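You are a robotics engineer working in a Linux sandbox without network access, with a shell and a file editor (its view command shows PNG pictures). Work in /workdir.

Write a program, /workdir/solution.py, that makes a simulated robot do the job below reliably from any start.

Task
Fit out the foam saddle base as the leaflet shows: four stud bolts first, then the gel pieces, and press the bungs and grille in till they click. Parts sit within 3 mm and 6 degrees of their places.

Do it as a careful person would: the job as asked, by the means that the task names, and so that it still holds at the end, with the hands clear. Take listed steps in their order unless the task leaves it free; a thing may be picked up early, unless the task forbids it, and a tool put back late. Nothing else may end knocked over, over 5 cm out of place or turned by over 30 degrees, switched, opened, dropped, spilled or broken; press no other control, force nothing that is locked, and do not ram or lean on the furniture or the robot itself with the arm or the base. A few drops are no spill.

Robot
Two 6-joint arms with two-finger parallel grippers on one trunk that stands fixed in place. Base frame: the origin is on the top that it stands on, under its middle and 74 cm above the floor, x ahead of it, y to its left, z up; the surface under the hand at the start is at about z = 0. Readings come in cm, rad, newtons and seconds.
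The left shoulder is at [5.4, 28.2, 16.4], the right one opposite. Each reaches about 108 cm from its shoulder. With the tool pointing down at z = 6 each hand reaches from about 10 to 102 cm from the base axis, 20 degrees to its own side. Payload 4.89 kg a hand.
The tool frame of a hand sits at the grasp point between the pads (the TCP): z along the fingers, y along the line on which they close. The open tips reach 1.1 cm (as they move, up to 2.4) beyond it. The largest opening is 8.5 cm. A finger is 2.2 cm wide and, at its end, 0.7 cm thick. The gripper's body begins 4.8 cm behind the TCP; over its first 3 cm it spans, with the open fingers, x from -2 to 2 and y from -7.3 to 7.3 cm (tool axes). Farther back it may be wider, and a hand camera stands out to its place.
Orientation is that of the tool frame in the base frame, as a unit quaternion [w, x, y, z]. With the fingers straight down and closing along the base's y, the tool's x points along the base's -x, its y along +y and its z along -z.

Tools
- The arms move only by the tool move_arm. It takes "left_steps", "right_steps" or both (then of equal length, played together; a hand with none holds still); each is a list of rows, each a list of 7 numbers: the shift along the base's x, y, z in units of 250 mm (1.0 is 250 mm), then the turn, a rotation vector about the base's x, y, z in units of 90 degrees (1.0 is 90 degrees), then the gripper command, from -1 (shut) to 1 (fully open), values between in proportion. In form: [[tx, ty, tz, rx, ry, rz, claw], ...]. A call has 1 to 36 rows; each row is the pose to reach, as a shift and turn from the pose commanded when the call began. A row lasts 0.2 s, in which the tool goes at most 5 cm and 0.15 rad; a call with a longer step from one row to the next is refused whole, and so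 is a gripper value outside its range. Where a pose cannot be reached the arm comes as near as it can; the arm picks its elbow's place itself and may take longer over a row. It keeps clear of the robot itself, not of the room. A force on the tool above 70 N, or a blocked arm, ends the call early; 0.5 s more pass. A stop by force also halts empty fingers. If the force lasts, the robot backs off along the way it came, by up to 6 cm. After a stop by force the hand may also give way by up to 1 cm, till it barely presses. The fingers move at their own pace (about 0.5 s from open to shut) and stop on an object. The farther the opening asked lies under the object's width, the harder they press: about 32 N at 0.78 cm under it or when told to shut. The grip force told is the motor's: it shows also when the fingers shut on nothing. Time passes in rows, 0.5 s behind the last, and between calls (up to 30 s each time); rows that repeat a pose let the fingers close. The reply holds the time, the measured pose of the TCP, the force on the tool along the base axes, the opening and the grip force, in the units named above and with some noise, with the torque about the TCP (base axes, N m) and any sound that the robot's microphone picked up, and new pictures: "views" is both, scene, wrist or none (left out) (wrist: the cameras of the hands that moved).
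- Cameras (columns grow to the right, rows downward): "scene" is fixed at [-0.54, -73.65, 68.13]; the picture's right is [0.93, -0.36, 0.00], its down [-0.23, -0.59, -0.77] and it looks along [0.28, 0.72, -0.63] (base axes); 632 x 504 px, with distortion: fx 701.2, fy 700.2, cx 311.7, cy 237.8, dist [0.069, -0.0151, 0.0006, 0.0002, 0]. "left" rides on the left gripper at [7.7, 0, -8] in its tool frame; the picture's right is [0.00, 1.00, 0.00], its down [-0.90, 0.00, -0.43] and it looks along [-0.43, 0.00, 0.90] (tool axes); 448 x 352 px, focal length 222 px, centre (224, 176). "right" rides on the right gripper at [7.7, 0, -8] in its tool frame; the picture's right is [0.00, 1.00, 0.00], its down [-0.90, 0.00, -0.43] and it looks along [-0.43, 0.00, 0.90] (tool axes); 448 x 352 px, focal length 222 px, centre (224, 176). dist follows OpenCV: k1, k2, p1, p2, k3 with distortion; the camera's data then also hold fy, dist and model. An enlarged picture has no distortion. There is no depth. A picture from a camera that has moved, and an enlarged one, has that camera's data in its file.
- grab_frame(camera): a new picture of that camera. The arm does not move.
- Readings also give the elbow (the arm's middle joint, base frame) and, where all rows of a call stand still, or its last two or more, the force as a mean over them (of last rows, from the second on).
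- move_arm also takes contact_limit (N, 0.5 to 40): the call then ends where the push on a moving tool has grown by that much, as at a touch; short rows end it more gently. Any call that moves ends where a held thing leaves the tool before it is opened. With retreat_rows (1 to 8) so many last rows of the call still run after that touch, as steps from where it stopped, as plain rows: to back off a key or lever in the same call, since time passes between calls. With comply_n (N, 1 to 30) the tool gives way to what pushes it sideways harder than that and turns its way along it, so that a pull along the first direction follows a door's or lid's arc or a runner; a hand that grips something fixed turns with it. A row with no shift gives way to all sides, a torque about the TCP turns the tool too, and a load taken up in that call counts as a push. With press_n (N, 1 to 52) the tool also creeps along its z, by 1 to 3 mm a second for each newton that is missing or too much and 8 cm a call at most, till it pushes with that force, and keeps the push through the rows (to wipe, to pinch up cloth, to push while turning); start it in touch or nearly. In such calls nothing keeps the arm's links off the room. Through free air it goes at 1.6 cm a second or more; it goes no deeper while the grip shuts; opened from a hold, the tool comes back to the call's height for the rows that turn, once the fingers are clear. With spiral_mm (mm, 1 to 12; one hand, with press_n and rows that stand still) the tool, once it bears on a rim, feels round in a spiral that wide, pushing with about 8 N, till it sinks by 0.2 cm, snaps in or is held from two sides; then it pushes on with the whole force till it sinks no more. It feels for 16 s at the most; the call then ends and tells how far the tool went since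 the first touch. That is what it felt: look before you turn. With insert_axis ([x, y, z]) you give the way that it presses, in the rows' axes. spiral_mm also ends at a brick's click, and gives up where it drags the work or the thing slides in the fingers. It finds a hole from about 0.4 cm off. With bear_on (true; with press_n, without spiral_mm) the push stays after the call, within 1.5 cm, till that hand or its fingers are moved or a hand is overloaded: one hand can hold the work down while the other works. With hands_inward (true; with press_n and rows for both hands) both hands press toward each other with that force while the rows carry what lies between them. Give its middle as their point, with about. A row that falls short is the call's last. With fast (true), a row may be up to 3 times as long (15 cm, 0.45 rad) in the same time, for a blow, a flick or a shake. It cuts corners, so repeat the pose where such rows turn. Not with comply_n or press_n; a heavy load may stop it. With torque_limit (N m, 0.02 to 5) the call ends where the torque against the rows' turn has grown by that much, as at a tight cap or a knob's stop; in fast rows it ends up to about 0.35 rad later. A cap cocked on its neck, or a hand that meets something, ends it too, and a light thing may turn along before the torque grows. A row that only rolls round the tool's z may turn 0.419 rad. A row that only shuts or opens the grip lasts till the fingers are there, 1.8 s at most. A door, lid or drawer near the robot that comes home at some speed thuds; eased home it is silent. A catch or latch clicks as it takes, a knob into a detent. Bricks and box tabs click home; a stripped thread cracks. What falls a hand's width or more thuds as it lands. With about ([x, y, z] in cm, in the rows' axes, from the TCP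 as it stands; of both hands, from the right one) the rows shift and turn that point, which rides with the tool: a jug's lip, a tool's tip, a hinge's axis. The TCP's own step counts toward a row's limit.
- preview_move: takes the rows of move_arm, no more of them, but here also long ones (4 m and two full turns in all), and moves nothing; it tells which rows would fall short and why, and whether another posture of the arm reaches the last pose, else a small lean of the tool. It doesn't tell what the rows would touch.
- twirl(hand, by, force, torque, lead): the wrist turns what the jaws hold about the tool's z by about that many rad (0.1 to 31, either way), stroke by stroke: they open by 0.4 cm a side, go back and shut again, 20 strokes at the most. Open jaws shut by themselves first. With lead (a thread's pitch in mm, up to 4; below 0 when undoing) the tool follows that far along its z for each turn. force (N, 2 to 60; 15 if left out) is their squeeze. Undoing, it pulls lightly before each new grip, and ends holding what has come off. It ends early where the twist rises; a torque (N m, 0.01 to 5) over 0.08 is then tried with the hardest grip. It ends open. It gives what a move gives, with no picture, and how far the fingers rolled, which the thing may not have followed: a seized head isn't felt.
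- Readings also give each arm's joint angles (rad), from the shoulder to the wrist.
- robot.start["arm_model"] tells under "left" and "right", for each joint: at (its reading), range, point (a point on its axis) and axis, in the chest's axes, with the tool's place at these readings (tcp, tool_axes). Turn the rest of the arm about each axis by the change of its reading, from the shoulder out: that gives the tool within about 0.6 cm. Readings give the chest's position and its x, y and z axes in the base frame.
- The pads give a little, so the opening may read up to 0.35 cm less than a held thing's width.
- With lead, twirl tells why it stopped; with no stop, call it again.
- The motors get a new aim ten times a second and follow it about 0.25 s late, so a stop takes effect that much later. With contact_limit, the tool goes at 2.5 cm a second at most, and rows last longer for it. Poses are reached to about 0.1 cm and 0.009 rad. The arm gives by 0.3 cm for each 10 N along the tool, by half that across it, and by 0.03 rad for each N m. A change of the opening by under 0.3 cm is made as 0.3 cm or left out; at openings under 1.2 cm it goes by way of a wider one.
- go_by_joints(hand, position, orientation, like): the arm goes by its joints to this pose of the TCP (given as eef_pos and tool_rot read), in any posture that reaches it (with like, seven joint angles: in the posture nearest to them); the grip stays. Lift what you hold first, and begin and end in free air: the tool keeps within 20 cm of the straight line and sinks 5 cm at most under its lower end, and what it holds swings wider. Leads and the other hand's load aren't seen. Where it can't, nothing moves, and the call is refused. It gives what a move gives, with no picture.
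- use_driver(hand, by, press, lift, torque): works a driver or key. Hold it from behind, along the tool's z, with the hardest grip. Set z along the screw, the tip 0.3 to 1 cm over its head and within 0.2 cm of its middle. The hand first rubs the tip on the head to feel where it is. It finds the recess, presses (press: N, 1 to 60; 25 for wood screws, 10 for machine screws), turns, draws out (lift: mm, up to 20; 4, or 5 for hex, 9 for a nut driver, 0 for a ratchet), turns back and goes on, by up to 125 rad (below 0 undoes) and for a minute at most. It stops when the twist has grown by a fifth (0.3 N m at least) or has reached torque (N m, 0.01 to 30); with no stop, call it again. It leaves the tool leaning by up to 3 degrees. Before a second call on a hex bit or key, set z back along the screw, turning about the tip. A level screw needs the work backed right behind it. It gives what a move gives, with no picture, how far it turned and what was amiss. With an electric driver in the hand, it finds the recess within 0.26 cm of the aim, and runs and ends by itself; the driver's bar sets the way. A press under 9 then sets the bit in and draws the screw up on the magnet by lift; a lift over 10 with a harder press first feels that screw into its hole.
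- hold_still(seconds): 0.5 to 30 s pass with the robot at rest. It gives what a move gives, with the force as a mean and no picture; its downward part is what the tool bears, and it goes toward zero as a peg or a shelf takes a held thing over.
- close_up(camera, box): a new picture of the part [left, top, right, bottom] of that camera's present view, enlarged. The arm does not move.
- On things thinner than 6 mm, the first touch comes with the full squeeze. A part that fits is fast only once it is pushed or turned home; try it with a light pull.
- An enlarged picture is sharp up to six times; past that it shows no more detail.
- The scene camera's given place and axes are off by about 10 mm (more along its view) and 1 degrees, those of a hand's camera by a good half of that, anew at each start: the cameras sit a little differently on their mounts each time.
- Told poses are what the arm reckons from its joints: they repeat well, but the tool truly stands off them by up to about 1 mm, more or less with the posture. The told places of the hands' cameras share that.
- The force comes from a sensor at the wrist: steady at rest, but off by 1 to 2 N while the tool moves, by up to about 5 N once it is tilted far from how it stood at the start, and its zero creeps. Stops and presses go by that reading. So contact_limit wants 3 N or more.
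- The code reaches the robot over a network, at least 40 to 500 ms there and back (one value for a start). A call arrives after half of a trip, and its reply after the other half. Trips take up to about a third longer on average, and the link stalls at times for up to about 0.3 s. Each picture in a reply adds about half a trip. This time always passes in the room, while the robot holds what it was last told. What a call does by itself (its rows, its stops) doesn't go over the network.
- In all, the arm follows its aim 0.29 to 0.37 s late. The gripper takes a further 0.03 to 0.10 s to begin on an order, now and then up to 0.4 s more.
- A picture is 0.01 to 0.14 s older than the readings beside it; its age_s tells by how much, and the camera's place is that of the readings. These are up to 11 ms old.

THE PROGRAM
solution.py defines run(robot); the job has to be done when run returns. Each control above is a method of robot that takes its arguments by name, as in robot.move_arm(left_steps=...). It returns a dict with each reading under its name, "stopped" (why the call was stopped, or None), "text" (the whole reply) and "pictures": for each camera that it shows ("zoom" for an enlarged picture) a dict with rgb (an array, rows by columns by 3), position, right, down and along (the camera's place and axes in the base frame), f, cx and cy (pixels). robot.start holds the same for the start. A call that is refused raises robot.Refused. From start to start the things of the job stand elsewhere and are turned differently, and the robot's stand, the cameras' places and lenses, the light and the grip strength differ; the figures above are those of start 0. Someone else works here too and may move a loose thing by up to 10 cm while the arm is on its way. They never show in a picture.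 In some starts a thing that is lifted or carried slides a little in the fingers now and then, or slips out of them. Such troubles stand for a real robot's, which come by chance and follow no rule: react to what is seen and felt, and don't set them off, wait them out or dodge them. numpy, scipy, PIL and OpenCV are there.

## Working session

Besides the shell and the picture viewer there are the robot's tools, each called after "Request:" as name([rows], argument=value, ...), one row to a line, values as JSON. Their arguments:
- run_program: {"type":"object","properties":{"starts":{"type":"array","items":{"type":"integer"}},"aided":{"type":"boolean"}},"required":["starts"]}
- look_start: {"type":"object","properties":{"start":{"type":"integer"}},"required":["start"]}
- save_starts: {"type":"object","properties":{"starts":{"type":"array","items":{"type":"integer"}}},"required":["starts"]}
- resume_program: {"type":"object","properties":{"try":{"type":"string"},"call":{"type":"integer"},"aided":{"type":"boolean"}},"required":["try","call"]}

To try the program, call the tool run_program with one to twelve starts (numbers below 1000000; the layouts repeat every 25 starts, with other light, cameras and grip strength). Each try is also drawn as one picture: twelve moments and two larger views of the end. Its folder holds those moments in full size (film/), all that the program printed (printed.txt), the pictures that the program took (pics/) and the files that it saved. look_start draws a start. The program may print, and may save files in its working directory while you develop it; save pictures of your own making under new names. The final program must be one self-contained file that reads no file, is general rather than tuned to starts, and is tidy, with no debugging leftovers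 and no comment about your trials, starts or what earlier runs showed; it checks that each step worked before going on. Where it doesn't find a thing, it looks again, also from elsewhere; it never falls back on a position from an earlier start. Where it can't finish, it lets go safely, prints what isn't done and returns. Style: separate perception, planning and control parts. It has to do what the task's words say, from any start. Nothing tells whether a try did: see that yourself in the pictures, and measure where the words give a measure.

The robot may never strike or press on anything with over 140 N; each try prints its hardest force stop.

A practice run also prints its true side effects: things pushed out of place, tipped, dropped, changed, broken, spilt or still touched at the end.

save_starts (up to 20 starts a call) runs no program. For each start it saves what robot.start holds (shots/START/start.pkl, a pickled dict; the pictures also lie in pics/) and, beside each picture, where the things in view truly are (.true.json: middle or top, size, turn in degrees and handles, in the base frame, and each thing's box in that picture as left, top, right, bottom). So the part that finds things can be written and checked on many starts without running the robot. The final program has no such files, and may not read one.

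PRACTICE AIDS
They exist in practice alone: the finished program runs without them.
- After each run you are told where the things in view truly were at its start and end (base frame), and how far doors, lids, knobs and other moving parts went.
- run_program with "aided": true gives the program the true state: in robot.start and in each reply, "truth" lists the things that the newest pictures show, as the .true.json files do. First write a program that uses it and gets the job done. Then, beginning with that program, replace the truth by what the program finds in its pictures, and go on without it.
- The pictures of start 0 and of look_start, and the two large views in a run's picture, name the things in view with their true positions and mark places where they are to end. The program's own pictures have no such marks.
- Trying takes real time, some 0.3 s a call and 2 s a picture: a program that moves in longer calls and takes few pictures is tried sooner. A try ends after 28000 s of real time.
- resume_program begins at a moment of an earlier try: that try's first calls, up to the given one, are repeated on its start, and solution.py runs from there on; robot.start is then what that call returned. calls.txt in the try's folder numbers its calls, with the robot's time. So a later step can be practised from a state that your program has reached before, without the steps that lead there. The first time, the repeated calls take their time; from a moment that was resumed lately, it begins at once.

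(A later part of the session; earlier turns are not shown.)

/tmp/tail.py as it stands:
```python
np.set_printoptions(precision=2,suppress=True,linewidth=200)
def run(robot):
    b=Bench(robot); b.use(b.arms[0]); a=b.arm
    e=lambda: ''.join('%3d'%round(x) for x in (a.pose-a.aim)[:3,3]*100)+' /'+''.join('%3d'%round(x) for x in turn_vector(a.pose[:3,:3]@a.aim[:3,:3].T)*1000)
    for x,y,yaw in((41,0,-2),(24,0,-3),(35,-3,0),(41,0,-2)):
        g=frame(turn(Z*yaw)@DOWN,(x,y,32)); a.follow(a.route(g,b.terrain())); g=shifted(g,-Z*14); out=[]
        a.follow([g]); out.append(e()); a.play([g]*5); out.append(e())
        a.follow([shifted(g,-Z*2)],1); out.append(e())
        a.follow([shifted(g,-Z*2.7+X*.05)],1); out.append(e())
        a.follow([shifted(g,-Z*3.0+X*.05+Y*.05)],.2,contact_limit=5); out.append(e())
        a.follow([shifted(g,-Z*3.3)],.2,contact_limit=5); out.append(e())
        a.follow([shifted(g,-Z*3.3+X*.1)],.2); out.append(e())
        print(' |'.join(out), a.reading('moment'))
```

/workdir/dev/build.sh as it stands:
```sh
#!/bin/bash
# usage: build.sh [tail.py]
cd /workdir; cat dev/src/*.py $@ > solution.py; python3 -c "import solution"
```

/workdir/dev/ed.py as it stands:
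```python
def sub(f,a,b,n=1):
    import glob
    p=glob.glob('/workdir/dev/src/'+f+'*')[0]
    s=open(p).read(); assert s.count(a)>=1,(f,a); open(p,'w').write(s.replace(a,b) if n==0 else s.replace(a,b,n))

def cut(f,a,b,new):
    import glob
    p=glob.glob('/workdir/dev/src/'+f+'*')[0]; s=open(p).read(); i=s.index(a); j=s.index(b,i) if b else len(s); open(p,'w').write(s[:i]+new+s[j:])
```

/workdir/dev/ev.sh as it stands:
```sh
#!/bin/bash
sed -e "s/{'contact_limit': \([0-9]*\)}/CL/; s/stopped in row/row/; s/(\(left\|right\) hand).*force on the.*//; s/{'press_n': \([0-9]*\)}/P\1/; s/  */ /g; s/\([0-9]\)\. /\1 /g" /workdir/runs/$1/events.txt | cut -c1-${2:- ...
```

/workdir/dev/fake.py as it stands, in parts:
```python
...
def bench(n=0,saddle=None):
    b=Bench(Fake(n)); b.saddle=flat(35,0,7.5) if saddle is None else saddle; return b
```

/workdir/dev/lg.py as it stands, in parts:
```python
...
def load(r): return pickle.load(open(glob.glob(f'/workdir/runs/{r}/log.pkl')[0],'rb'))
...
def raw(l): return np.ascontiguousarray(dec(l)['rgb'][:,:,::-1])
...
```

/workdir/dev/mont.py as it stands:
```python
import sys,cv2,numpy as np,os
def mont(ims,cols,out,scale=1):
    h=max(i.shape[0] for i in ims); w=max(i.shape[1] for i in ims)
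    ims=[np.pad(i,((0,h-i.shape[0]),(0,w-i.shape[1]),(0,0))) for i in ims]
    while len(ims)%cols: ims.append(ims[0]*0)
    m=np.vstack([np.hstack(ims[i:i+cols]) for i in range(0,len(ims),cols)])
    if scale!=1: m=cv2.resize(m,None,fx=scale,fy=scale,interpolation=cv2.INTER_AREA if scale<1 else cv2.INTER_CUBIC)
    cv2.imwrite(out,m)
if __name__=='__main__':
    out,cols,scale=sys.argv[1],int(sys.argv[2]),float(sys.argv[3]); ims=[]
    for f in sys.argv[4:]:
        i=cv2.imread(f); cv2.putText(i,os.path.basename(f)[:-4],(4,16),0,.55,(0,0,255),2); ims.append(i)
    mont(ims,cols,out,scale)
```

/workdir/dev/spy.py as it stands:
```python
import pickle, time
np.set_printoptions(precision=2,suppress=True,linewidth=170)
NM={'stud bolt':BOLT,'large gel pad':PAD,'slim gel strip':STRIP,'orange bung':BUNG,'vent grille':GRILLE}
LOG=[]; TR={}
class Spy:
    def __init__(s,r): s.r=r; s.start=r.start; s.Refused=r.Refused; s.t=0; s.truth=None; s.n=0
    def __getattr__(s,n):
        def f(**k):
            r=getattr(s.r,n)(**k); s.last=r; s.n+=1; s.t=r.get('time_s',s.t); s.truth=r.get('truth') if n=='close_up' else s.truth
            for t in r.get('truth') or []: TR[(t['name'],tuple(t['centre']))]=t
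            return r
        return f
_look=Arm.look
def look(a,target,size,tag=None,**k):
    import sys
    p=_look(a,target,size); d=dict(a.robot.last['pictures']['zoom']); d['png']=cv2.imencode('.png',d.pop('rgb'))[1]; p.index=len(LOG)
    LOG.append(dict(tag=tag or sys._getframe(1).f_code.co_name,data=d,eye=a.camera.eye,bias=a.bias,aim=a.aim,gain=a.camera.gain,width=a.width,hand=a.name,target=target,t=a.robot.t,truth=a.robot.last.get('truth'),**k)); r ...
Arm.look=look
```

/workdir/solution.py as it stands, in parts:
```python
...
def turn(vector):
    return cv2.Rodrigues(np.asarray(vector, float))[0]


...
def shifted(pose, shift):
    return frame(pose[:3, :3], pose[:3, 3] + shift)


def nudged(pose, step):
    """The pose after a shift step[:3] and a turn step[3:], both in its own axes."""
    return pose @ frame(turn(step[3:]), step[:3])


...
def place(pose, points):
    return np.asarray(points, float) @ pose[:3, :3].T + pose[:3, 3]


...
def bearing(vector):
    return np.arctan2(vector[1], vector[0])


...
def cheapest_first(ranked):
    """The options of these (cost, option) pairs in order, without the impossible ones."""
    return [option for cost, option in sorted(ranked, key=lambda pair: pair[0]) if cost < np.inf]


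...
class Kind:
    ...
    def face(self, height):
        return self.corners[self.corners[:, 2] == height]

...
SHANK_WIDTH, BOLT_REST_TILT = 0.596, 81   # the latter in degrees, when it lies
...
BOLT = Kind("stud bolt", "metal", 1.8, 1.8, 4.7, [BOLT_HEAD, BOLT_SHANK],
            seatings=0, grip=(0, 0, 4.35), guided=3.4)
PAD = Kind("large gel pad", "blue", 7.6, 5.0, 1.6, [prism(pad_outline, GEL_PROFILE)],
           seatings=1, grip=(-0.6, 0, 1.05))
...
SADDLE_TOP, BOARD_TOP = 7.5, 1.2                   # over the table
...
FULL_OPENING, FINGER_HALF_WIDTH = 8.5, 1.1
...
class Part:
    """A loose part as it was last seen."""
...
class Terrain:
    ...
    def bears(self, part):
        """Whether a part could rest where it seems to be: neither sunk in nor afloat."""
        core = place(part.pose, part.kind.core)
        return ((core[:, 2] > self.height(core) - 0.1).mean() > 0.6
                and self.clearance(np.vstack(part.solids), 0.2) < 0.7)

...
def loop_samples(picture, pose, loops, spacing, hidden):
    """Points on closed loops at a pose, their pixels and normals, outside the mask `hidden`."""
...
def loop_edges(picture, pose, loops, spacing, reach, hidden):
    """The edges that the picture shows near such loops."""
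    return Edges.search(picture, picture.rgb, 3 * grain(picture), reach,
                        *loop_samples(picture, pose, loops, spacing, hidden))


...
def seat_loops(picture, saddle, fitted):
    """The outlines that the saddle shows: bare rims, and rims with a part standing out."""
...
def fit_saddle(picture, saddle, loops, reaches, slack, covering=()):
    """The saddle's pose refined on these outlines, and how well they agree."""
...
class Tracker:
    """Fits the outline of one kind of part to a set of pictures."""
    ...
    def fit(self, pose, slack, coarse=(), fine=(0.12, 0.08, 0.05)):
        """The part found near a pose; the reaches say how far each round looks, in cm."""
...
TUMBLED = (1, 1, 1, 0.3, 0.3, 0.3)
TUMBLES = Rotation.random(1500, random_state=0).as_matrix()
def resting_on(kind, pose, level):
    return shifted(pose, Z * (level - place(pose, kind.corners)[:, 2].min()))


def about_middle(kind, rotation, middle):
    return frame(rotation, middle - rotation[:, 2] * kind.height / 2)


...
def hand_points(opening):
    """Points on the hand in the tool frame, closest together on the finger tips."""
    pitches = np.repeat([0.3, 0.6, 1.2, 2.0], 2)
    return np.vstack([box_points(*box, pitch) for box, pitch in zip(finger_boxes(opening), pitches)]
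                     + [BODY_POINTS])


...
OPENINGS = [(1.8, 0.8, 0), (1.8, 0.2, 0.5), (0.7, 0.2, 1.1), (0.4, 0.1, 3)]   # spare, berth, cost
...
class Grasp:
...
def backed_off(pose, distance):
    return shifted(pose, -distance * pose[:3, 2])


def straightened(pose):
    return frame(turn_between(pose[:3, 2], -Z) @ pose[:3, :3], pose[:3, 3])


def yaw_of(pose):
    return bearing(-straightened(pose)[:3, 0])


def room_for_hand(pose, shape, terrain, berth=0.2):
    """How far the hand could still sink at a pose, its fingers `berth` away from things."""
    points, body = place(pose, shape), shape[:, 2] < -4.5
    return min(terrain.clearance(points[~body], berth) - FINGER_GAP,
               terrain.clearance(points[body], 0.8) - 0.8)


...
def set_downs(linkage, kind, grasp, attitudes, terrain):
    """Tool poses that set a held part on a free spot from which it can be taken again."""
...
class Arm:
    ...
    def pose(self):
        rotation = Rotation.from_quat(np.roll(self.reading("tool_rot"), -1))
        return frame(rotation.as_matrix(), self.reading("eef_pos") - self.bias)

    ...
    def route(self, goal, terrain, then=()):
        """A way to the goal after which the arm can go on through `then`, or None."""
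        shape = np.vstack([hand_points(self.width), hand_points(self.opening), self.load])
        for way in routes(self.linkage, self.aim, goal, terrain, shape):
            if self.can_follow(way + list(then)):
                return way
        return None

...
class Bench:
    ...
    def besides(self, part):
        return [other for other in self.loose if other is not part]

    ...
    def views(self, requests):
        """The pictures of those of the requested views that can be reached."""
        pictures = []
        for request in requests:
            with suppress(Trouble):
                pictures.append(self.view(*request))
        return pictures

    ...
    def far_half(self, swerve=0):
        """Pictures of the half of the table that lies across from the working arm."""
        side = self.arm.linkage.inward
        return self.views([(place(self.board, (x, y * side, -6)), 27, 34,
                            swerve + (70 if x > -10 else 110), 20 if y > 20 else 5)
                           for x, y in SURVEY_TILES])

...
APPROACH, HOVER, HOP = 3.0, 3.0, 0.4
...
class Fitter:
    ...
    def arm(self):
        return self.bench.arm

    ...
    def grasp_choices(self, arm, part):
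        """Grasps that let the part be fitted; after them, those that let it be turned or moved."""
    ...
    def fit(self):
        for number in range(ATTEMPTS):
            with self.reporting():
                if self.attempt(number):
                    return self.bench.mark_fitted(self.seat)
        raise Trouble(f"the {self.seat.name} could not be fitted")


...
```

```bash
cd /workdir/dev/src; awk 'length>100 {print FILENAME": "$0}' *.py | cut -c1-3,12- | sed 's/^\(...\)[^:]*:/\1:/' | head -30; awk 'length>100 {print FILENAME}' *.py | uniq -c
```

```text
10_:         return other is not self and other.kind is BOLT and norm((self.pose - other.pose)[:2, 3]) < 2
15_:         mine, theirs = (place(p.pose, np.linspace((0, 0, 0.5), p.kind.grip, 5)) for p in (self, other))
15_:         return norm(mine[:, None] - theirs, axis=2).min() < reach or norm(mine[-1] - theirs[-1]) < 1.5
24_:         saddle, _ = fit_saddle(picture, saddle, bare, (3, 2), (0.05, 0.05, 1e-3, 1e-5, 1e-5, 1e-3), covering)
24_:             views.append(loop_edges(picture, seen, seat_loops(picture, seen, ()), 0.18, 2, picture.fingers))
26_:         guesses += [(-match[i], about_middle(kind, TUMBLES[i], middles[i])) for i in np.argsort(-match)[:10]]
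26_:     return product([pose for pose in cheapest_first(guesses) if terrain.bears(Part(kind, pose))][:10], [TUMBLED])
26_:                     parts += [tracker.fit(pose, slack, (0.6, 0.4, 0.3, 0.2), (0.2, 0.12, 0.08, 0.05))
26_:     shifts = np.array(list(product(np.linspace(-0.15, 0.15, 7), np.linspace(-0.15, 0.15, 7), (-0.1, 0, 0.1))))
28_:     steps = product((0, 0.5, -0.5), [0], (0, 0.3, 0.6, -0.3), [0], (0, 0.15, -0.15, 0.35, -0.35), [0])
28_:     fit = Tracker(part.kind, [picture], terrain).fit(part.pose, (0.2, 0.2, 0.05, 0.01, 0.01, 0.02), (0.2,))
28_:         samples = loop_samples(picture, part.pose, [part.kind.face(0)], 0.1, picture.fingers | ~inside)
32_:             ranked += [(Grasp(pose, hold, min(width + spare, FULL_OPENING), width, cost + risk), berth)
32_:         if all(room_for_hand(backed_off(grasp.pose, back), hand_points(grasp.opening), terrain, berth) > 0
32_:     rests = [(0, 2), (BOLT_REST_TILT, 15)] if kind is BOLT else [(0, 70 if kind is PAD else 35), (90, 10)]
32_:         held, rested = (resting_on(kind, about_middle(kind, way @ each @ grasp.hold[:3, :3], spot), BOARD_TOP)
40_        self.aim = nudged(self.aim, drift * np.repeat(norm(drift.reshape(2, 3), axis=1) > (0.11, 0.01), 3))
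50_:         pictures = self.views([(target, 28, 34, yaw, tilt) for yaw, tilt in ((20, 22), (70, 0), (120, 22))])
50_:             pictures += self.far_half(swerve) + self.views([(self.saddle[:3, 3], 27, 34, swerve, 10)])
52_        kind, linkage, terrain = self.kind, arm.linkage, self.bench.terrain(self.bench.besides(part), arm)
52_            grasp, offset = next(self.grasp_choices(arm, part), None), part.middle - arm.linkage.base
52_            cost, yaw = (grasp.cost, yaw_of(grasp.pose)) if grasp else (30 - norm(offset) / 10, bearing(offset))
52_            cost += sum(1 + (other is arm) for other, at in self.setbacks if norm(at - part.middle) < 2)
52_        arm, bench, terrain, depth = self.arm, self.bench, self.bench.terrain(), -self.seat.pose[2, 3]
52_            way = arm.route(straightened(above), terrain, [above, shifted(home, Z * self.kind.guided)])
52_        """Sink gently toward each of these poses in turn.  Returns the one where the part enters."""
52_        poses = set_downs(arm.linkage, self.kind, replace(grasp, hold=self.hold), attitudes, terrain)
      1 10_models.py
      2 15_terrain.py
      2 24_saddle.py
      4 26_parts.py
      3 28_checks.py
      4 32_grasps.py
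      1 40_arm.py
      2 50_bench.py
      8 52_job.py
```

```bash
cd /workdir/dev; cat > e1.py <<'E'
from ed import sub,cut
sub('10','''        return other is not self and other.kind is BOLT and norm((self.pose - other.pose)[:2, 3]) < 2''',
'''        return norm((self.pose - other.pose)[:2, 3]) < 2 and self.pose[2, 3] > other.pose[2, 3]''')
sub('15','''        mine, theirs = (place(p.pose, np.linspace((0, 0, 0.5), p.kind.grip, 5)) for p in (self, other))
        reach = 0.7 if self.kind is BOLT else 0.8 * self.kind.width
        return norm(mine[:, None] - theirs, axis=2).min() < reach or norm(mine[-1] - theirs[-1]) < 1.5''',
'''        mine, theirs = (place(part.pose, np.linspace((0, 0, 0.5), part.kind.grip, 5))
                        for part in (self, other))
        gaps = norm(mine[:, None] - theirs, axis=2)
        reach = 0.7 if self.kind is BOLT else 0.8 * self.kind.width
        return gaps.min() < reach or gaps[-1, -1] < 1.5''')
sub('24','''        saddle, _ = fit_saddle(picture, saddle, bare, (3, 2), (0.05, 0.05, 1e-3, 1e-5, 1e-5, 1e-3), covering)''',
'''        slack = (0.05, 0.05, 1e-3, 1e-5, 1e-5, 1e-3)
        saddle, _ = fit_saddle(picture, saddle, bare, (3, 2), slack, covering)''')
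sub('24','''            views.append(loop_edges(picture, seen, seat_loops(picture, seen, ()), 0.18, 2, picture.fingers))''',
'''            loops = seat_loops(picture, seen, ())
            views.append(loop_edges(picture, seen, loops, 0.18, 2, picture.fingers))''')
sub('26','''        guesses += [(-match[i], about_middle(kind, TUMBLES[i], middles[i])) for i in np.argsort(-match)[:10]]
    return product([pose for pose in cheapest_first(guesses) if terrain.bears(Part(kind, pose))][:10], [TUMBLED])''',
'''        guesses += [(-match[i], about_middle(kind, TUMBLES[i], middles[i]))
                    for i in np.argsort(-match)[:10]]
    borne = [pose for pose in cheapest_first(guesses) if terrain.bears(Part(kind, pose))]
    return product(borne[:10], [TUMBLED])''')
sub('26','''                    parts += [tracker.fit(pose, slack, (0.6, 0.4, 0.3, 0.2), (0.2, 0.12, 0.08, 0.05))''',
'''                    parts += [tracker.fit(pose, slack, coarse, fine)''')
sub('26','''holds."""
    parts = []
    for picture, like''','''holds."""
    parts, coarse, fine = [], (0.6, 0.4, 0.3, 0.2), (0.2, 0.12, 0.08, 0.05)
    for picture, like''')
sub('26','''    shifts = np.array(list(product(np.linspace(-0.15, 0.15, 7), np.linspace(-0.15, 0.15, 7), (-0.1, 0, 0.1))))''',
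'''    sideways = np.linspace(-0.15, 0.15, 7)
    shifts = np.array(list(product(sideways, sideways, (-0.1, 0, 0.1))))''')
sub('28','''    steps = product((0, 0.5, -0.5), [0], (0, 0.3, 0.6, -0.3), [0], (0, 0.15, -0.15, 0.35, -0.35), [0])''',
'''    steps = product((0, 0.5, -0.5), [0], (0, 0.3, 0.6, -0.3),
                    [0], (0, 0.15, -0.15, 0.35, -0.35), [0])''')
sub('28','''    fit = Tracker(part.kind, [picture], terrain).fit(part.pose, (0.2, 0.2, 0.05, 0.01, 0.01, 0.02), (0.2,))
    return fit.quality > 0.2''','''    slack = (0.2, 0.2, 0.05, 0.01, 0.01, 0.02)
    return Tracker(part.kind, [picture], terrain).fit(part.pose, slack, (0.2,)).quality > 0.2''')
sub('28','''        samples = loop_samples(picture, part.pose, [part.kind.face(0)], 0.1, picture.fingers | ~inside)''',
'''        hidden = picture.fingers | ~inside
        samples = loop_samples(picture, part.pose, [part.kind.face(0)], 0.1, hidden)''')
sub('32','''            ranked += [(Grasp(pose, hold, min(width + spare, FULL_OPENING), width, cost + risk), berth)
                       for spare, berth, risk in OPENINGS
                       if cost < np.inf]
    for grasp, berth in sorted(ranked, key=lambda entry: entry[0].cost):
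        if all(room_for_hand(backed_off(grasp.pose, back), hand_points(grasp.opening), terrain, berth) > 0
''','''            for spare, berth, risk in OPENINGS:
                grasp = Grasp(pose, hold, min(width + spare, FULL_OPENING), width, cost + risk)
                ranked.append((grasp.cost, (grasp, berth)))
    for grasp, berth in cheapest_first(ranked):
        shape = hand_points(grasp.opening)
        if all(room_for_hand(backed_off(grasp.pose, back), shape, terrain, berth) > 0
''')
sub('32','''    rests = [(0, 2), (BOLT_REST_TILT, 15)] if kind is BOLT else [(0, 70 if kind is PAD else 35), (90, 10)]''',
'''    rests = ([(0, 2), (BOLT_REST_TILT, 15)] if kind is BOLT
             else [(0, 70 if kind is PAD else 35), (90, 10)])''')
sub('32','''        held, rested = (resting_on(kind, about_middle(kind, way @ each @ grasp.hold[:3, :3], spot), BOARD_TOP)
                        for each in pair)''','''        turned = (about_middle(kind, way @ each @ grasp.hold[:3, :3], spot) for each in pair)
        held, rested = (resting_on(kind, each, BOARD_TOP) for each in turned)''')
sub('40','''        self.aim = nudged(self.aim, drift * np.repeat(norm(drift.reshape(2, 3), axis=1) > (0.11, 0.01), 3))''',
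'''        beyond_scatter = norm(drift.reshape(2, 3), axis=1) > (0.11, 0.01)
        self.aim = nudged(self.aim, drift * np.repeat(beyond_scatter, 3))''')
sub('50','''        pictures = self.views([(target, 28, 34, yaw, tilt) for yaw, tilt in ((20, 22), (70, 0), (120, 22))])''',
'''        pictures = self.views([(target, 28, *view) for view in SEARCH_VIEWS])''')
sub('50','''            pictures += self.far_half(swerve) + self.views([(self.saddle[:3, 3], 27, 34, swerve, 10)])''',
'''            pictures += self.far_half(swerve)
            pictures += self.views([(self.saddle[:3, 3], 27, 34, swerve, 10)])''')
sub('50','''CALIBRATION_VIEWS = ''','''# A view is a distance, a yaw and a tilt, the angles in degrees.
OVERVIEWS = [(42, 30, 8), (48, 70, 20), (40, -20, 25)]
SEARCH_VIEWS = [(34, 20, 22), (34, 70, 0), (34, 120, 22)]
CALIBRATION_VIEWS = ''')
sub('50','for view in ((42, 30, 8), (48, 70, 20), (40, -20, 25)):','for view in OVERVIEWS:')
sub('52','''        kind, linkage, terrain = self.kind, arm.linkage, self.bench.terrain(self.bench.besides(part), arm)''',
'''        kind, linkage = self.kind, arm.linkage
        terrain = self.bench.terrain(self.bench.besides(part), arm)''')
cut('52','            grasp, offset = next(','            cost += (arm is not','''            offset = part.middle - arm.linkage.base
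            cost, yaw = 30 - norm(offset) / 10, bearing(offset)
            grasp = next(self.grasp_choices(arm, part), None)
            if grasp:
                cost, yaw = grasp.cost, yaw_of(grasp.pose)
            cost += sum(1 + (other is arm) for other, at in self.setbacks
                        if norm(at - part.middle) < 2)
''')
sub('52','''        arm, bench, terrain, depth = self.arm, self.bench, self.bench.terrain(), -self.seat.pose[2, 3]''',
'''        arm, bench, terrain, depth = self.arm, self.bench, self.bench.terrain(), self.seat.depth''')
sub('52','self.arm, -self.seat.pose[2, 3]','self.arm, self.seat.depth')
sub('10','''    def covers(self, other):
        return norm((self.pose - other.pose)[:2, 3]) < 2 and self.pose[2, 3] > other.pose[2, 3]''','''    @property
    def depth(self):
        return -self.pose[2, 3]

    def covers(self, other):
        return norm((self.pose - other.pose)[:2, 3]) < 2 and self.depth < other.depth''')
sub('52','''            above = shifted(home, Z * (depth + HOVER))
            way = arm.route(straightened(above), terrain, [above, shifted(home, Z * self.kind.guided)])''',
'''            above, inside = shifted(home, Z * (depth + HOVER)), shifted(home, Z * self.kind.guided)
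            way = arm.route(straightened(above), terrain, [above, inside])''')
sub('52','Sink gently toward each of these poses in turn.  Returns the one where the part enters.','Sink gently toward each pose in turn.  Returns the one where the part enters.')
sub('52','''        poses = set_downs(arm.linkage, self.kind, replace(grasp, hold=self.hold), attitudes, terrain)''',
'''        measured = replace(grasp, hold=self.hold)
        poses = set_downs(arm.linkage, self.kind, measured, attitudes, terrain)''')
E
python3 e1.py; cd ..; dev/build.sh; awk 'length>100' solution.py; head -30 dev/fake.py | cut -c1-160; dev/build.sh dev/spy.py dev/tail_d.py
```

```text
from lg import *
class Fake:
    class Refused(Exception): pass
    def __init__(s,n=0): s.start=pickle.load(open(f'/workdir/shots/{n}/start.pkl','rb'))
    def preview_move(s,**k): return {'text':'every row is in reach'}
def bench(n=0,saddle=None):
    b=Bench(Fake(n)); b.saddle=flat(35,0,7.5) if saddle is None else saddle; return b
```

Request:
run_program(starts=[200,201,202,203,204,205,206,207,208,209,210,211], aided=true)

```text
start 200: the program ran to its end; ended at 105 s after 66 calls; force stops 0; side effects: none; picture: runs/032_start200/film.png
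truly, at the start (base frame, cm): stud bolt middle [24.2, 14.9, 3.6], turned -42.0 degrees; stud bolt middle [14.9, 23.8, 2.4], turned -122.0 degrees; stud bolt middle [29.0, 19.0, 3.6], turned -90.0 degrees; stud bolt middle [29.0, 24.0, 3.6], turned -90.0 degrees; large gel pad middle [20.2, -18.3, 2.0], turned 19.0 degrees; large gel pad middle [33.0, -33.8, 1.4], turned -41.0 degrees; slim gel strip middle [44.8, -14.9, 2.0], turned 158.0 degrees; slim gel strip middle [36.8, -24.6, 2.0], turned 178.0 degrees; orange bung middle [36.5, 17.0, 2.0], turned -90.0 degrees; orange bung middle [34.1, 21.5, 2.0], turned -148.0 degrees; vent grille middle [45.0, 17.0, 2.0], turned -75.0 degrees; gel leaflet middle [63.0, 0.0, 13.3], turned -90.0 degrees; foam saddle base middle [36.2, 0.0, 5.2], turned -90.0 degrees; yellow cloth middle [37.6, 48.2, 1.8], its own corners [[26.0, 44.4, 0.1], [35.1, 47.7, 0.1], [49.4, 57.6, 0.1], [38.7, 43.6, 5.5]], 21% lying open; gel work board middle [35.5, 0.0, 2.3], turned -90.0 degrees
truly, at the end (base frame, cm): stud bolt middle [24.2, 14.9, 3.6], turned -42.0 degrees; stud bolt middle [14.9, 23.8, 2.4], turned -122.0 degrees; stud bolt middle [29.0, 19.0, 3.6], turned -90.0 degrees; stud bolt middle [29.0, 24.0, 3.6], turned -90.0 degrees; large gel pad middle [20.2, -18.3, 2.0], turned 19.0 degrees; large gel pad middle [33.0, -33.8, 1.4], turned -41.0 degrees; slim gel strip middle [44.8, -14.9, 2.0], turned 158.0 degrees; slim gel strip middle [36.8, -24.6, 2.0], turned 178.0 degrees; orange bung middle [36.5, 17.0, 2.0], turned -90.0 degrees; orange bung middle [34.1, 21.5, 2.0], turned -148.0 degrees; vent grille middle [45.0, 17.0, 2.0], turned -75.0 degrees
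Stopped: the saddle base is not to be seen.  Not done: right stud bolt, left stud bolt, front nose stud bolt, rear nose stud bolt, left large gel pad, right large gel pad, left slim gel strip, right slim gel strip, front bung, rear bung, vent grille, final check.
t 105 cpu 3 pics 15 previews [6, 20]

start 201: the program ran to its end; ended at 762 s after 430 calls; force stops 0; side effects: none; picture: runs/032_start201/film.png
truly, at the start (base frame, cm): stud bolt middle [14.0, 24.0, 3.6], turned -90.0 degrees; stud bolt middle [14.0, 29.0, 3.6], turned -90.0 degrees; stud bolt middle [19.0, 24.0, 3.6], turned -90.0 degrees; stud bolt middle [19.0, 29.0, 3.6], turned -90.0 degrees; large gel pad middle [5.3, -14.2, 0.8], turned -174.0 degrees; large gel pad middle [5.6, -23.6, 0.8], turned 84.0 degrees; slim gel strip middle [30.8, -15.3, 2.0], turned -141.0 degrees; slim gel strip middle [28.9, -24.3, 2.0], turned -170.0 degrees; orange bung middle [26.5, 22.0, 2.0], turned -90.0 degrees; orange bung middle [29.0, 34.4, 2.0], turned -115.0 degrees; vent grille middle [35.0, 22.0, 2.0], turned -75.0 degrees; gel leaflet middle [53.0, 5.0, 13.3], turned -90.0 degrees; yellow cloth middle [27.6, 53.2, 1.8], its own corners [[16.0, 49.4, 0.1], [25.1, 52.7, 0.1], [39.4, 62.6, 0.1], [28.7, 48.6, 5.5]], 21% lying open; foam saddle base middle [26.2, 5.0, 5.2], turned -90.0 degrees
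truly, at the end (base frame, cm): large gel pad middle [18.8, 10.3, 7.3], turned -90.0 degrees; large gel pad middle [18.7, -0.1, 7.3], turned -91.0 degrees; slim gel strip middle [26.3, 1.3, 7.3], turned -65.0 degrees; slim gel strip middle [26.4, 8.7, 7.3], turned -116.0 degrees; orange bung middle [36.1, 4.9, 7.3], turned 164.0 degrees; orange bung middle [31.9, 4.9, 7.3], turned 101.0 degrees; vent grille middle [21.0, 5.0, 7.3], turned -91.0 degrees
All parts are fitted.
tilts [0, 0, 0, 0, 0, 0, 0] clicks 3
t 762 cpu 53 pics 99 previews [5, 99]

start 202: the program ran to its end; ended at 732 s after 432 calls; force stops 0; side effects: none; picture: runs/032_start202/film.png
truly, at the start (base frame, cm): stud bolt middle [17.4, 20.3, 3.6], turned -24.0 degrees; stud bolt middle [25.2, 21.0, 3.6], turned -79.0 degrees; stud bolt middle [24.0, 29.0, 3.6], turned -90.0 degrees; large gel pad middle [20.5, -12.0, 2.0], turned -70.0 degrees; large gel pad middle [15.0, -23.8, 2.0], turned -13.0 degrees; slim gel strip middle [41.8, -14.5, 2.0], turned -85.0 degrees; slim gel strip middle [31.7, -27.3, 1.6], turned -165.0 degrees; orange bung middle [31.5, 22.0, 2.0], turned -90.0 degrees; orange bung middle [37.9, 32.3, 2.0], turned -32.0 degrees; vent grille middle [40.0, 22.0, 2.0], turned -75.0 degrees; gel leaflet middle [57.9, 3.6, 13.3], turned -90.0 degrees; yellow cloth middle [32.6, 53.2, 1.8], its own corners [[21.0, 49.4, 0.1], [30.1, 52.7, 0.1], [44.4, 62.6, 0.1], [33.7, 48.6, 5.5]], 21% lying open; foam saddle base middle [31.2, 5.0, 5.2], turned -90.0 degrees; gel work board middle [30.5, 5.0, 2.3], turned -90.0 degrees
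truly, at the end (base frame, cm): large gel pad middle [23.7, -0.2, 7.3], turned -90.0 degrees; large gel pad middle [23.7, 10.3, 7.3], turned -89.0 degrees; slim gel strip middle [31.4, 8.7, 7.3], turned -116.0 degrees; slim gel strip middle [31.3, 1.3, 7.3], turned -64.0 degrees; orange bung middle [41.2, 4.9, 7.3], turned -147.0 degrees; vent grille middle [26.1, 5.0, 7.3], turned -91.0 degrees
All parts are fitted.
tilts [0, 0, 0, 0, 0, 0] clicks 3
t 732 cpu 51 pics 99 previews [9, 99]

start 203: the program ran to its end; ended at 801 s after 477 calls; force stops 0; side effects: none; picture: runs/032_start203/film.png
truly, at the start (base frame, cm): stud bolt middle [20.8, 19.0, 3.6], turned -113.0 degrees; stud bolt middle [18.9, 24.2, 2.4], turned 89.0 degrees; stud bolt middle [29.1, 15.2, 3.6], turned 140.0 degrees; stud bolt middle [29.0, 24.0, 3.6], turned -90.0 degrees; large gel pad middle [27.3, -33.6, 1.4], turned 61.0 degrees; slim gel strip middle [40.9, -16.2, 2.0], turned 26.0 degrees; slim gel strip middle [37.0, -22.0, 2.0], turned -102.0 degrees; orange bung middle [37.3, 16.0, 2.0], turned -118.0 degrees; orange bung middle [38.5, 32.7, 0.8], turned 78.0 degrees; vent grille middle [43.5, 17.0, 2.0], turned 16.0 degrees; yellow cloth middle [37.6, 48.2, 1.8], its own corners [[26.0, 44.4, 0.1], [35.1, 47.7, 0.1], [49.4, 57.6, 0.1], [38.7, 43.6, 5.5]], 21% lying open; gel leaflet middle [63.5, 4.6, 13.3], turned -90.0 degrees; foam saddle base middle [36.2, 0.0, 5.2], turned -90.0 degrees; gel work board middle [35.5, 0.0, 2.3], turned -90.0 degrees
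truly, at the end (base frame, cm): large gel pad middle [28.8, -5.4, 7.3], turned -90.0 degrees; large gel pad middle [28.7, 5.1, 7.3], turned -89.0 degrees; slim gel strip middle [36.4, -3.8, 7.3], turned 116.0 degrees; slim gel strip middle [36.3, 3.6, 7.3], turned -115.0 degrees; orange bung middle [46.2, 0.0, 7.3], turned -54.0 degrees; orange bung middle [42.0, 0.0, 7.3], turned 122.0 degrees; vent grille middle [31.1, -0.1, 7.3], turned -90.0 degrees
vent grille: the part is no longer where it was; looking again
vent grille: the right hand cannot get at the seat; looking again
All parts are fitted.
tilts [0, 0, 0, 0, 0, 0, 0] clicks 3
t 800 cpu 59 pics 112 previews [12, 111]

start 204: the program ran to its end; ended at 854 s after 433 calls; force stops 0; side effects: none; picture: runs/032_start204/film.png
truly, at the start (base frame, cm): stud bolt middle [24.0, 19.0, 3.6], turned -90.0 degrees; stud bolt middle [19.9, 21.6, 3.6], turned -121.0 degrees; stud bolt middle [29.6, 16.1, 3.6], turned -104.0 degrees; stud bolt middle [29.0, 24.0, 3.6], turned -90.0 degrees; large gel pad middle [22.8, -15.5, 2.0], turned 67.0 degrees; large gel pad middle [18.9, -30.1, 1.9], turned -109.0 degrees; slim gel strip middle [44.2, -19.7, 2.0], turned -91.0 degrees; slim gel strip middle [36.7, -26.1, 2.0], turned 27.0 degrees; orange bung middle [36.5, 17.0, 2.0], turned -90.0 degrees; orange bung middle [39.9, 24.9, 2.0], turned 117.0 degrees; vent grille middle [47.3, 17.0, 2.0], turned -79.0 degrees; gel leaflet middle [63.0, 0.0, 13.3], turned -90.0 degrees; foam saddle base middle [36.2, 0.0, 5.2], turned -90.0 degrees; yellow cloth middle [37.6, 48.2, 1.8], its own corners [[26.0, 44.4, 0.1], [35.1, 47.7, 0.1], [49.4, 57.6, 0.1], [38.7, 43.6, 5.5]], 21% lying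 open; gel work board middle [35.5, 0.0, 2.3], turned -90.0 degrees
truly, at the end (base frame, cm): large gel pad middle [28.8, 5.2, 7.3], turned -90.0 degrees; large gel pad middle [28.8, -5.2, 7.3], turned -90.0 degrees; slim gel strip middle [36.3, -3.8, 7.3], turned -64.0 degrees; slim gel strip middle [36.3, 3.7, 7.3], turned 64.0 degrees; vent grille middle [31.0, 0.0, 7.3], turned -89.0 degrees
All parts are fitted.
tilts [0, 0, 0, 0, 0, 0] clicks 3
t 853 cpu 51 pics 99 previews [12, 99]

start 205: the program ran to its end; ended at 895 s after 457 calls; force stops 0; side effects: none; picture: runs/032_start205/film.png
truly, at the start (base frame, cm): stud bolt middle [19.6, 8.8, 3.6], turned -5.0 degrees; stud bolt middle [12.9, 19.1, 2.4], turned -123.0 degrees; stud bolt middle [24.0, 14.0, 3.6], turned -90.0 degrees; stud bolt middle [24.0, 19.0, 3.6], turned -90.0 degrees; large gel pad middle [30.6, -37.9, 1.5], turned 137.0 degrees; large gel pad middle [10.5, -27.8, 0.8], turned 168.0 degrees; slim gel strip middle [43.5, -21.0, 2.0], turned 137.0 degrees; slim gel strip middle [32.0, -27.0, 2.0], turned -102.0 degrees; orange bung middle [31.5, 12.0, 2.0], turned -90.0 degrees; orange bung middle [34.7, 22.6, 2.0], turned 108.0 degrees; vent grille middle [40.0, 12.0, 2.0], turned -75.0 degrees; gel leaflet middle [58.0, -5.0, 13.3], turned -90.0 degrees; foam saddle base middle [31.2, -5.0, 5.2], turned -90.0 degrees; gel work board middle [30.5, -5.0, 2.3], turned -90.0 degrees; yellow cloth middle [32.6, 43.2, 1.8], its own corners [[21.0, 39.4, 0.1], [30.1, 42.7, 0.1], [44.4, 52.6, 0.1], [33.7, 38.6, 5.5]], 21% lying open
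truly, at the end (base frame, cm): large gel pad middle [23.8, 0.2, 7.3], turned -91.0 degrees; large gel pad middle [23.7, -10.3, 7.3], turned -91.0 degrees; slim gel strip middle [31.3, -8.7, 7.3], turned -65.0 degrees; slim gel strip middle [31.4, -1.4, 7.3], turned -116.0 degrees; orange bung middle [36.9, -5.2, 7.3], turned -124.0 degrees; orange bung middle [41.1, -5.2, 7.3], turned -19.0 degrees; vent grille middle [26.0, -5.1, 7.3], turned -91.0 degrees
front bung: the fingers did not close on the part; looking again
All parts are fitted.
tilts [0, 0, 0, 0, 0, 0, 0] clicks 3
t 894 cpu 49 pics 105 previews [9, 105]

start 206: the program ran to its end; ended at 586 s after 1183 calls; force stops 0; side effects: none; picture: runs/032_start206/film.png
truly, at the start (base frame, cm): stud bolt middle [23.8, 10.0, 3.6], turned -3.0 degrees; stud bolt middle [24.0, 19.0, 3.6], turned -90.0 degrees; stud bolt middle [29.0, 14.0, 3.6], turned -90.0 degrees; stud bolt middle [29.0, 19.0, 3.6], turned -90.0 degrees; large gel pad middle [22.0, -21.3, 2.0], turned -78.0 degrees; large gel pad middle [22.7, -31.7, 2.0], turned -157.0 degrees; slim gel strip middle [44.2, -24.3, 2.0], turned 163.0 degrees; slim gel strip middle [37.0, -27.0, 2.0], turned -102.0 degrees; orange bung middle [36.5, 12.0, 2.0], turned -90.0 degrees; orange bung middle [39.7, 22.1, 2.0], turned -22.0 degrees; vent grille middle [45.0, 12.0, 2.0], turned -75.0 degrees; gel leaflet middle [63.2, -6.6, 13.3], turned -90.0 degrees; foam saddle base middle [36.2, -5.0, 5.2], turned -90.0 degrees; gel work board middle [35.5, -5.0, 2.3], turned -90.0 degrees; yellow cloth middle [37.6, 43.2, 1.8], its own corners [[26.0, 39.4, 0.1], [35.1, 42.7, 0.1], [49.4, 52.6, 0.1], [38.7, 38.6, 5.5]],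 21% lying open
truly, at the end (base frame, cm): stud bolt middle [27.7, -10.2, 4.0], turned -124.0 degrees; large gel pad middle [31.8, -19.7, 2.0], turned -81.0 degrees; large gel pad middle [28.6, 0.2, 7.3], turned -90.0 degrees; slim gel strip middle [44.2, -24.3, 2.0], turned 163.0 degrees; slim gel strip middle [37.0, -27.0, 2.0], turned -102.0 degrees; orange bung middle [36.5, 12.0, 2.0], turned -90.0 degrees; orange bung middle [39.7, 22.1, 2.0], turned -22.0 degrees; vent grille middle [45.0, 12.0, 2.0], turned -75.0 degrees; foam saddle base middle [36.2, -5.0, 5.2], turned -90.0 degrees; gel work board middle [35.5, -5.0, 2.3], turned -90.0 degrees
right large gel pad: the part is no longer where it was; looking again
right large gel pad: the left arm has no free way; looking again
right large gel pad: the left arm has no free way; looking again
right large gel pad: the left arm has no free way; looking again
right large gel pad: the left arm has no free way; looking again
right large gel pad: the left arm has no free way; looking again
right large gel pad: the left arm has no free way; looking again
right large gel pad: the left arm has no free way; looking again
right large gel pad: the left arm has no free way; looking again
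right large gel pad: the left arm has no free way; looking again
right large gel pad: the left arm has no free way; looking again
right large gel pad: the left arm has no free way; looking again
Stopped: the right large gel pad could not be fitted.  Not done: right large gel pad, left slim gel strip, right slim gel strip, front bung, rear bung, vent grille, final check.
t 403 cpu 64 pics 59 previews [956, 60]

start 207: the program ran to its end; ended at 732 s after 439 calls; force stops 0; side effects: none; picture: runs/032_start207/film.png
truly, at the start (base frame, cm): stud bolt middle [19.0, 19.0, 3.6], turned -90.0 degrees; stud bolt middle [24.0, 19.0, 3.6], turned -90.0 degrees; stud bolt middle [24.0, 24.0, 3.6], turned -90.0 degrees; large gel pad middle [12.0, -10.4, 0.8], turned -177.0 degrees; large gel pad middle [26.1, -35.0, 0.8], turned -155.0 degrees; slim gel strip middle [42.3, -19.2, 2.0], turned 27.0 degrees; slim gel strip middle [32.0, -22.0, 2.0], turned -102.0 degrees; orange bung middle [31.5, 17.0, 2.0], turned -90.0 degrees; orange bung middle [31.5, 26.9, 2.0], turned -76.0 degrees; vent grille middle [40.0, 17.0, 2.0], turned -75.0 degrees; gel leaflet middle [58.0, 1.5, 13.3], turned -91.0 degrees; foam saddle base middle [31.2, 0.0, 5.2], turned -90.0 degrees; yellow cloth middle [32.6, 48.2, 1.8], its own corners [[21.0, 44.4, 0.1], [30.1, 47.7, 0.1], [44.4, 57.6, 0.1], [33.7, 43.6, 5.5]], 21% lying open; gel work board middle [30.5, 0.0, 2.3], turned -90.0 degrees
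truly, at the end (base frame, cm): large gel pad middle [23.7, -5.1, 7.3], turned -92.0 degrees; large gel pad middle [23.8, 5.3, 7.3], turned -91.0 degrees; slim gel strip middle [31.3, -3.6, 7.3], turned 115.0 degrees; slim gel strip middle [31.4, 3.8, 7.3], turned -118.0 degrees; orange bung middle [41.1, -0.1, 7.3], turned 159.0 degrees; orange bung middle [36.9, -0.1, 7.3], turned 144.0 degrees; vent grille middle [26.0, 0.1, 7.3], turned -91.0 degrees
All parts are fitted.
tilts [0, 0, 0, 0, 0, 0, 0] clicks 3
t 732 cpu 53 pics 99 previews [18, 99]

start 208: the program ran to its end; ended at 1433 s after 745 calls; force stops 0; side effects: none; picture: runs/032_start208/film.png
truly, at the start (base frame, cm): stud bolt middle [21.1, 22.4, 3.6], turned -170.0 degrees; stud bolt middle [14.9, 24.5, 2.4], turned -135.0 degrees; stud bolt middle [29.0, 19.0, 3.6], turned -90.0 degrees; stud bolt middle [29.0, 24.0, 3.6], turned -90.0 degrees; large gel pad middle [15.9, -11.2, 1.4], turned 107.0 degrees; large gel pad middle [20.5, -28.2, 2.0], turned 9.0 degrees; slim gel strip middle [46.2, -18.7, 2.0], turned 176.0 degrees; slim gel strip middle [37.9, -25.5, 2.0], turned -121.0 degrees; orange bung middle [36.5, 17.0, 2.0], turned -90.0 degrees; orange bung middle [41.7, 27.1, 2.0], turned 57.0 degrees; vent grille middle [44.4, 14.5, 2.0], turned 108.0 degrees; gel leaflet middle [63.2, 5.2, 13.3], turned -91.0 degrees; yellow cloth middle [37.6, 48.2, 1.8], its own corners [[26.0, 44.4, 0.1], [35.1, 47.7, 0.1], [49.4, 57.6, 0.1], [38.7, 43.6, 5.5]], 21% lying open; foam saddle base middle [36.2, 0.0, 5.2], turned -90.0 degrees; gel work board middle [35.5, 0.0, 2.3], turned -90.0 degrees
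truly, at the end (base frame, cm): large gel pad middle [28.8, -5.3, 7.3], turned -91.0 degrees; large gel pad middle [28.7, 5.2, 7.3], turned -90.0 degrees; slim gel strip middle [36.3, -3.8, 7.3], turned -64.0 degrees; slim gel strip middle [36.4, 3.6, 7.3], turned -116.0 degrees; orange bung middle [46.1, -0.2, 7.3], turned 159.0 degrees; orange bung middle [41.9, -0.2, 7.3], turned -56.0 degrees; vent grille middle [31.0, -0.1, 7.3], turned 90.0 degrees
left stud bolt: the part slipped out of the fingers; looking again
rear nose stud bolt: no stud bolt shows where one was seen; looking again
rear nose stud bolt: no stud bolt shows where one was seen; looking again
rear nose stud bolt: no stud bolt shows where one was seen; looking again
rear nose stud bolt: no stud bolt shows where one was seen; looking again
rear nose stud bolt: no stud bolt shows where one was seen; looking again
rear nose stud bolt: no stud bolt shows where one was seen; looking again
rear nose stud bolt: no stud bolt shows where one was seen; looking again
left large gel pad: the part is no longer where it was; looking again
All parts are fitted.
tilts [0, 0, 0, 0, 0, 0, 0] clicks 3
t 1433 cpu 574 pics 193 previews [19, 197]

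start 209: the program ran to its end; ended at 858 s after 435 calls; force stops 0; side effects: none; picture: runs/032_start209/film.png
truly, at the start (base frame, cm): stud bolt middle [24.5, 15.0, 3.6], turned -134.0 degrees; stud bolt middle [19.2, 24.8, 2.4], turned 171.0 degrees; stud bolt middle [30.9, 14.9, 3.6], turned -33.0 degrees; stud bolt middle [29.0, 24.0, 3.6], turned -90.0 degrees; large gel pad middle [20.0, -16.4, 2.0], turned 45.0 degrees; large gel pad middle [26.3, -35.1, 0.8], turned -165.0 degrees; slim gel strip middle [46.2, -15.0, 2.0], turned -147.0 degrees; slim gel strip middle [37.9, -32.3, 1.5], turned -44.0 degrees; orange bung middle [36.5, 17.0, 2.0], turned -90.0 degrees; orange bung middle [37.8, 24.8, 2.0], turned -139.0 degrees; vent grille middle [46.5, 14.3, 2.0], turned 92.0 degrees; gel leaflet middle [63.0, 0.0, 13.3], turned -90.0 degrees; foam saddle base middle [36.2, 0.0, 5.2], turned -90.0 degrees; gel work board middle [35.5, 0.0, 2.3], turned -90.0 degrees; yellow cloth middle [37.6, 48.2, 1.8], its own corners [[26.0, 44.4, 0.1], [35.1, 47.7, 0.1], [49.4, 57.6, 0.1], [38.7, 43.6, 5.5]], 21% lying open
truly, at the end (base frame, cm): large gel pad middle [28.7, -5.3, 7.3], turned -90.0 degrees; large gel pad middle [28.7, 5.1, 7.3], turned -90.0 degrees; slim gel strip middle [36.3, 3.7, 7.3], turned -116.0 degrees; slim gel strip middle [36.3, -3.8, 7.3], turned 116.0 degrees; orange bung middle [46.1, -0.1, 7.3], turned 174.0 degrees; orange bung middle [41.9, -0.1, 7.3], turned 104.0 degrees; vent grille middle [31.0, -0.1, 7.3], turned 90.0 degrees
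All parts are fitted.
tilts [0, 0, 0, 0, 0, 0, 0] clicks 3
t 858 cpu 53 pics 99 previews [12, 99]

start 210: the program ran to its end; ended at 713 s after 438 calls; force stops 0; side effects: none; picture: runs/032_start210/film.png
truly, at the start (base frame, cm): stud bolt middle [18.5, 9.5, 2.4], turned 2.0 degrees; stud bolt middle [16.2, 22.8, 2.4], turned 149.0 degrees; stud bolt middle [29.0, 19.0, 3.6], turned -90.0 degrees; stud bolt middle [29.0, 24.0, 3.6], turned -90.0 degrees; large gel pad middle [35.4, -30.2, 2.0], turned 28.0 degrees; large gel pad middle [17.5, -21.8, 1.5], turned -141.0 degrees; slim gel strip middle [44.2, -18.5, 2.0], turned -59.0 degrees; slim gel strip middle [37.0, -22.0, 2.0], turned -102.0 degrees; orange bung middle [36.5, 17.0, 2.0], turned -90.0 degrees; orange bung middle [34.5, 26.3, 2.0], turned 4.0 degrees; vent grille middle [43.2, 15.6, 2.0], turned -108.0 degrees; gel leaflet middle [64.0, -4.2, 13.3], turned -90.0 degrees; foam saddle base middle [36.2, 0.0, 5.2], turned -90.0 degrees; gel work board middle [35.5, 0.0, 2.3], turned -90.0 degrees
truly, at the end (base frame, cm): large gel pad middle [28.8, 5.1, 7.3], turned -89.0 degrees; large gel pad middle [28.7, -5.2, 7.3], turned -90.0 degrees; slim gel strip middle [36.4, -3.7, 7.3], turned -64.0 degrees; slim gel strip middle [36.4, 3.7, 7.3], turned -116.0 degrees; orange bung middle [46.1, -0.1, 7.3], turned 160.0 degrees; orange bung middle [41.9, -0.1, 7.3], turned -127.0 degrees; vent grille middle [31.0, 0.0, 7.3], turned -90.0 degrees
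All parts are fitted.
tilts [0, 0, 0, 0, 0, 0, 0] clicks 3
t 713 cpu 52 pics 99 previews [12, 99]

start 211: the program ran to its end; ended at 691 s after 429 calls; force stops 0; side effects: none; picture: runs/032_start211/film.png
truly, at the start (base frame, cm): stud bolt middle [24.0, 19.0, 3.6], turned -90.0 degrees; stud bolt middle [24.0, 24.0, 3.6], turned -90.0 degrees; stud bolt middle [29.0, 19.0, 3.6], turned -90.0 degrees; stud bolt middle [29.0, 24.0, 3.6], turned -90.0 degrees; large gel pad middle [25.5, -17.0, 2.0], turned -70.0 degrees; large gel pad middle [34.4, -30.5, 2.0], turned 98.0 degrees; slim gel strip middle [48.3, -15.7, 2.0], turned -107.0 degrees; slim gel strip middle [37.0, -22.0, 2.0], turned -102.0 degrees; orange bung middle [36.5, 17.0, 2.0], turned -90.0 degrees; orange bung middle [41.6, 27.6, 2.0], turned -44.0 degrees; vent grille middle [45.0, 17.0, 2.0], turned -75.0 degrees; gel leaflet middle [63.0, 0.0, 13.3], turned -90.0 degrees; foam saddle base middle [36.2, 0.0, 5.2], turned -90.0 degrees; yellow cloth middle [37.6, 48.2, 1.8], its own corners [[26.0, 44.4, 0.1], [35.1, 47.7, 0.1], [49.4, 57.6, 0.1], [38.7, 43.6, 5.5]], 21% lying open; gel work board middle [35.5, 0.0, 2.3], turned -90.0 degrees
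truly, at the end (base frame, cm): large gel pad middle [28.8, -5.4, 7.3], turned -89.0 degrees; large gel pad middle [28.6, 4.9, 7.3], turned -90.0 degrees; slim gel strip middle [36.3, -3.8, 7.3], turned -63.0 degrees; slim gel strip middle [36.2, 3.6, 7.3], turned -115.0 degrees; orange bung middle [46.1, 0.1, 7.3], turned -14.0 degrees; orange bung middle [41.9, 0.0, 7.3], turned 28.0 degrees; vent grille middle [31.0, -0.2, 7.3], turned -90.0 degrees
All parts are fitted.
tilts [0, 0, 0, 0, 0, 0, 0] clicks 3
t 691 cpu 46 pics 99 previews [12, 98]
```

```bash
cd /workdir/dev; ./build.sh; cat > t16.py <<'E'
from lg import *
L=load('032_start200')
for i,e in enumerate(L): print(i,e['hand'],e['tag'],'%.2f'%e.get('sq',-1),e['gain'],e['eye'][:3,3])
cv2.imwrite('/workdir/view/lost200.png',np.vstack([np.hstack([raw(L[i]) for i in r]) for r in ((0,1,6),(12,13,14))]))
E
python3 t16.py; ./ev.sh 032_start206 130 | tail -32 | head -16; tail -3 ../runs/032_start206/calls.txt
```

```text
0 left view 0.90 [1. 1. 1.] [0. 0. 0.]
1 left view -1.00 [1. 1. 1.] [0. 0. 0.]
2 left view -1.00 [1. 1. 1.] [0. 0. 0.]
3 left view -1.00 [1. 1. 1.] [0. 0. 0.]
4 left view -1.00 [1. 1. 1.] [0. 0. 0.]
5 left view 0.92 [1. 1. 1.] [0. 0. 0.]
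6 left view -1.00 [0.963 1.01  1.047] [0.197 0.011 0.432]
7 left view -1.00 [0.963 1.01  1.047] [0.197 0.011 0.432]
8 left view -1.00 [0.963 1.01  1.047] [0.197 0.011 0.432]
9 left view -1.00 [0.963 1.01  1.047] [0.197 0.011 0.432]
10 left view -1.00 [0.963 1.01  1.047] [0.197 0.011 0.432]
11 left view -1.00 [0.963 1.01  1.047] [0.197 0.011 0.432]
12 right view -1.00 [1. 1. 1.] [0. 0. 0.]
13 right view -1.00 [1. 1. 1.] [0. 0. 0.]
14 right view -1.00 [1. 1. 1.] [0. 0. 0.]
 376.0 53 seated True err[0.08 0.1 0 ] tilt0
 383.3 53 play CL dz0.52 z10.49 [ 1 -1 2.] row 20 
 385.7 53 == right large gel pad
 385.7 53 -- call 221
 392.3 55 examine left [ 22 -21.1 2 ] tilt 0 q0.82 err[ 0.03 0.16 -0 ] tilt0
 395.3 56 !! pick the part is no longer where it was
 402.7 58 stock [(' pad', 32, -20, 2, 0, 0.63)]
 402.7 58 -- call 261
 402.7 58 !! examine the left arm has no free way
 402.7 58 stock []
 402.7 58 -- call 363
 402.7 58 !! attempt the left arm has no free way
 402.7 58 -- call 445
 402.7 58 !! attempt the left arm has no free way
 402.7 58 -- call 527
 402.7 58 !! attempt the left arm has no free way
1181 586.0 s preview_move
1182 586.2 s preview_move
1183 586.3 s preview_move
```

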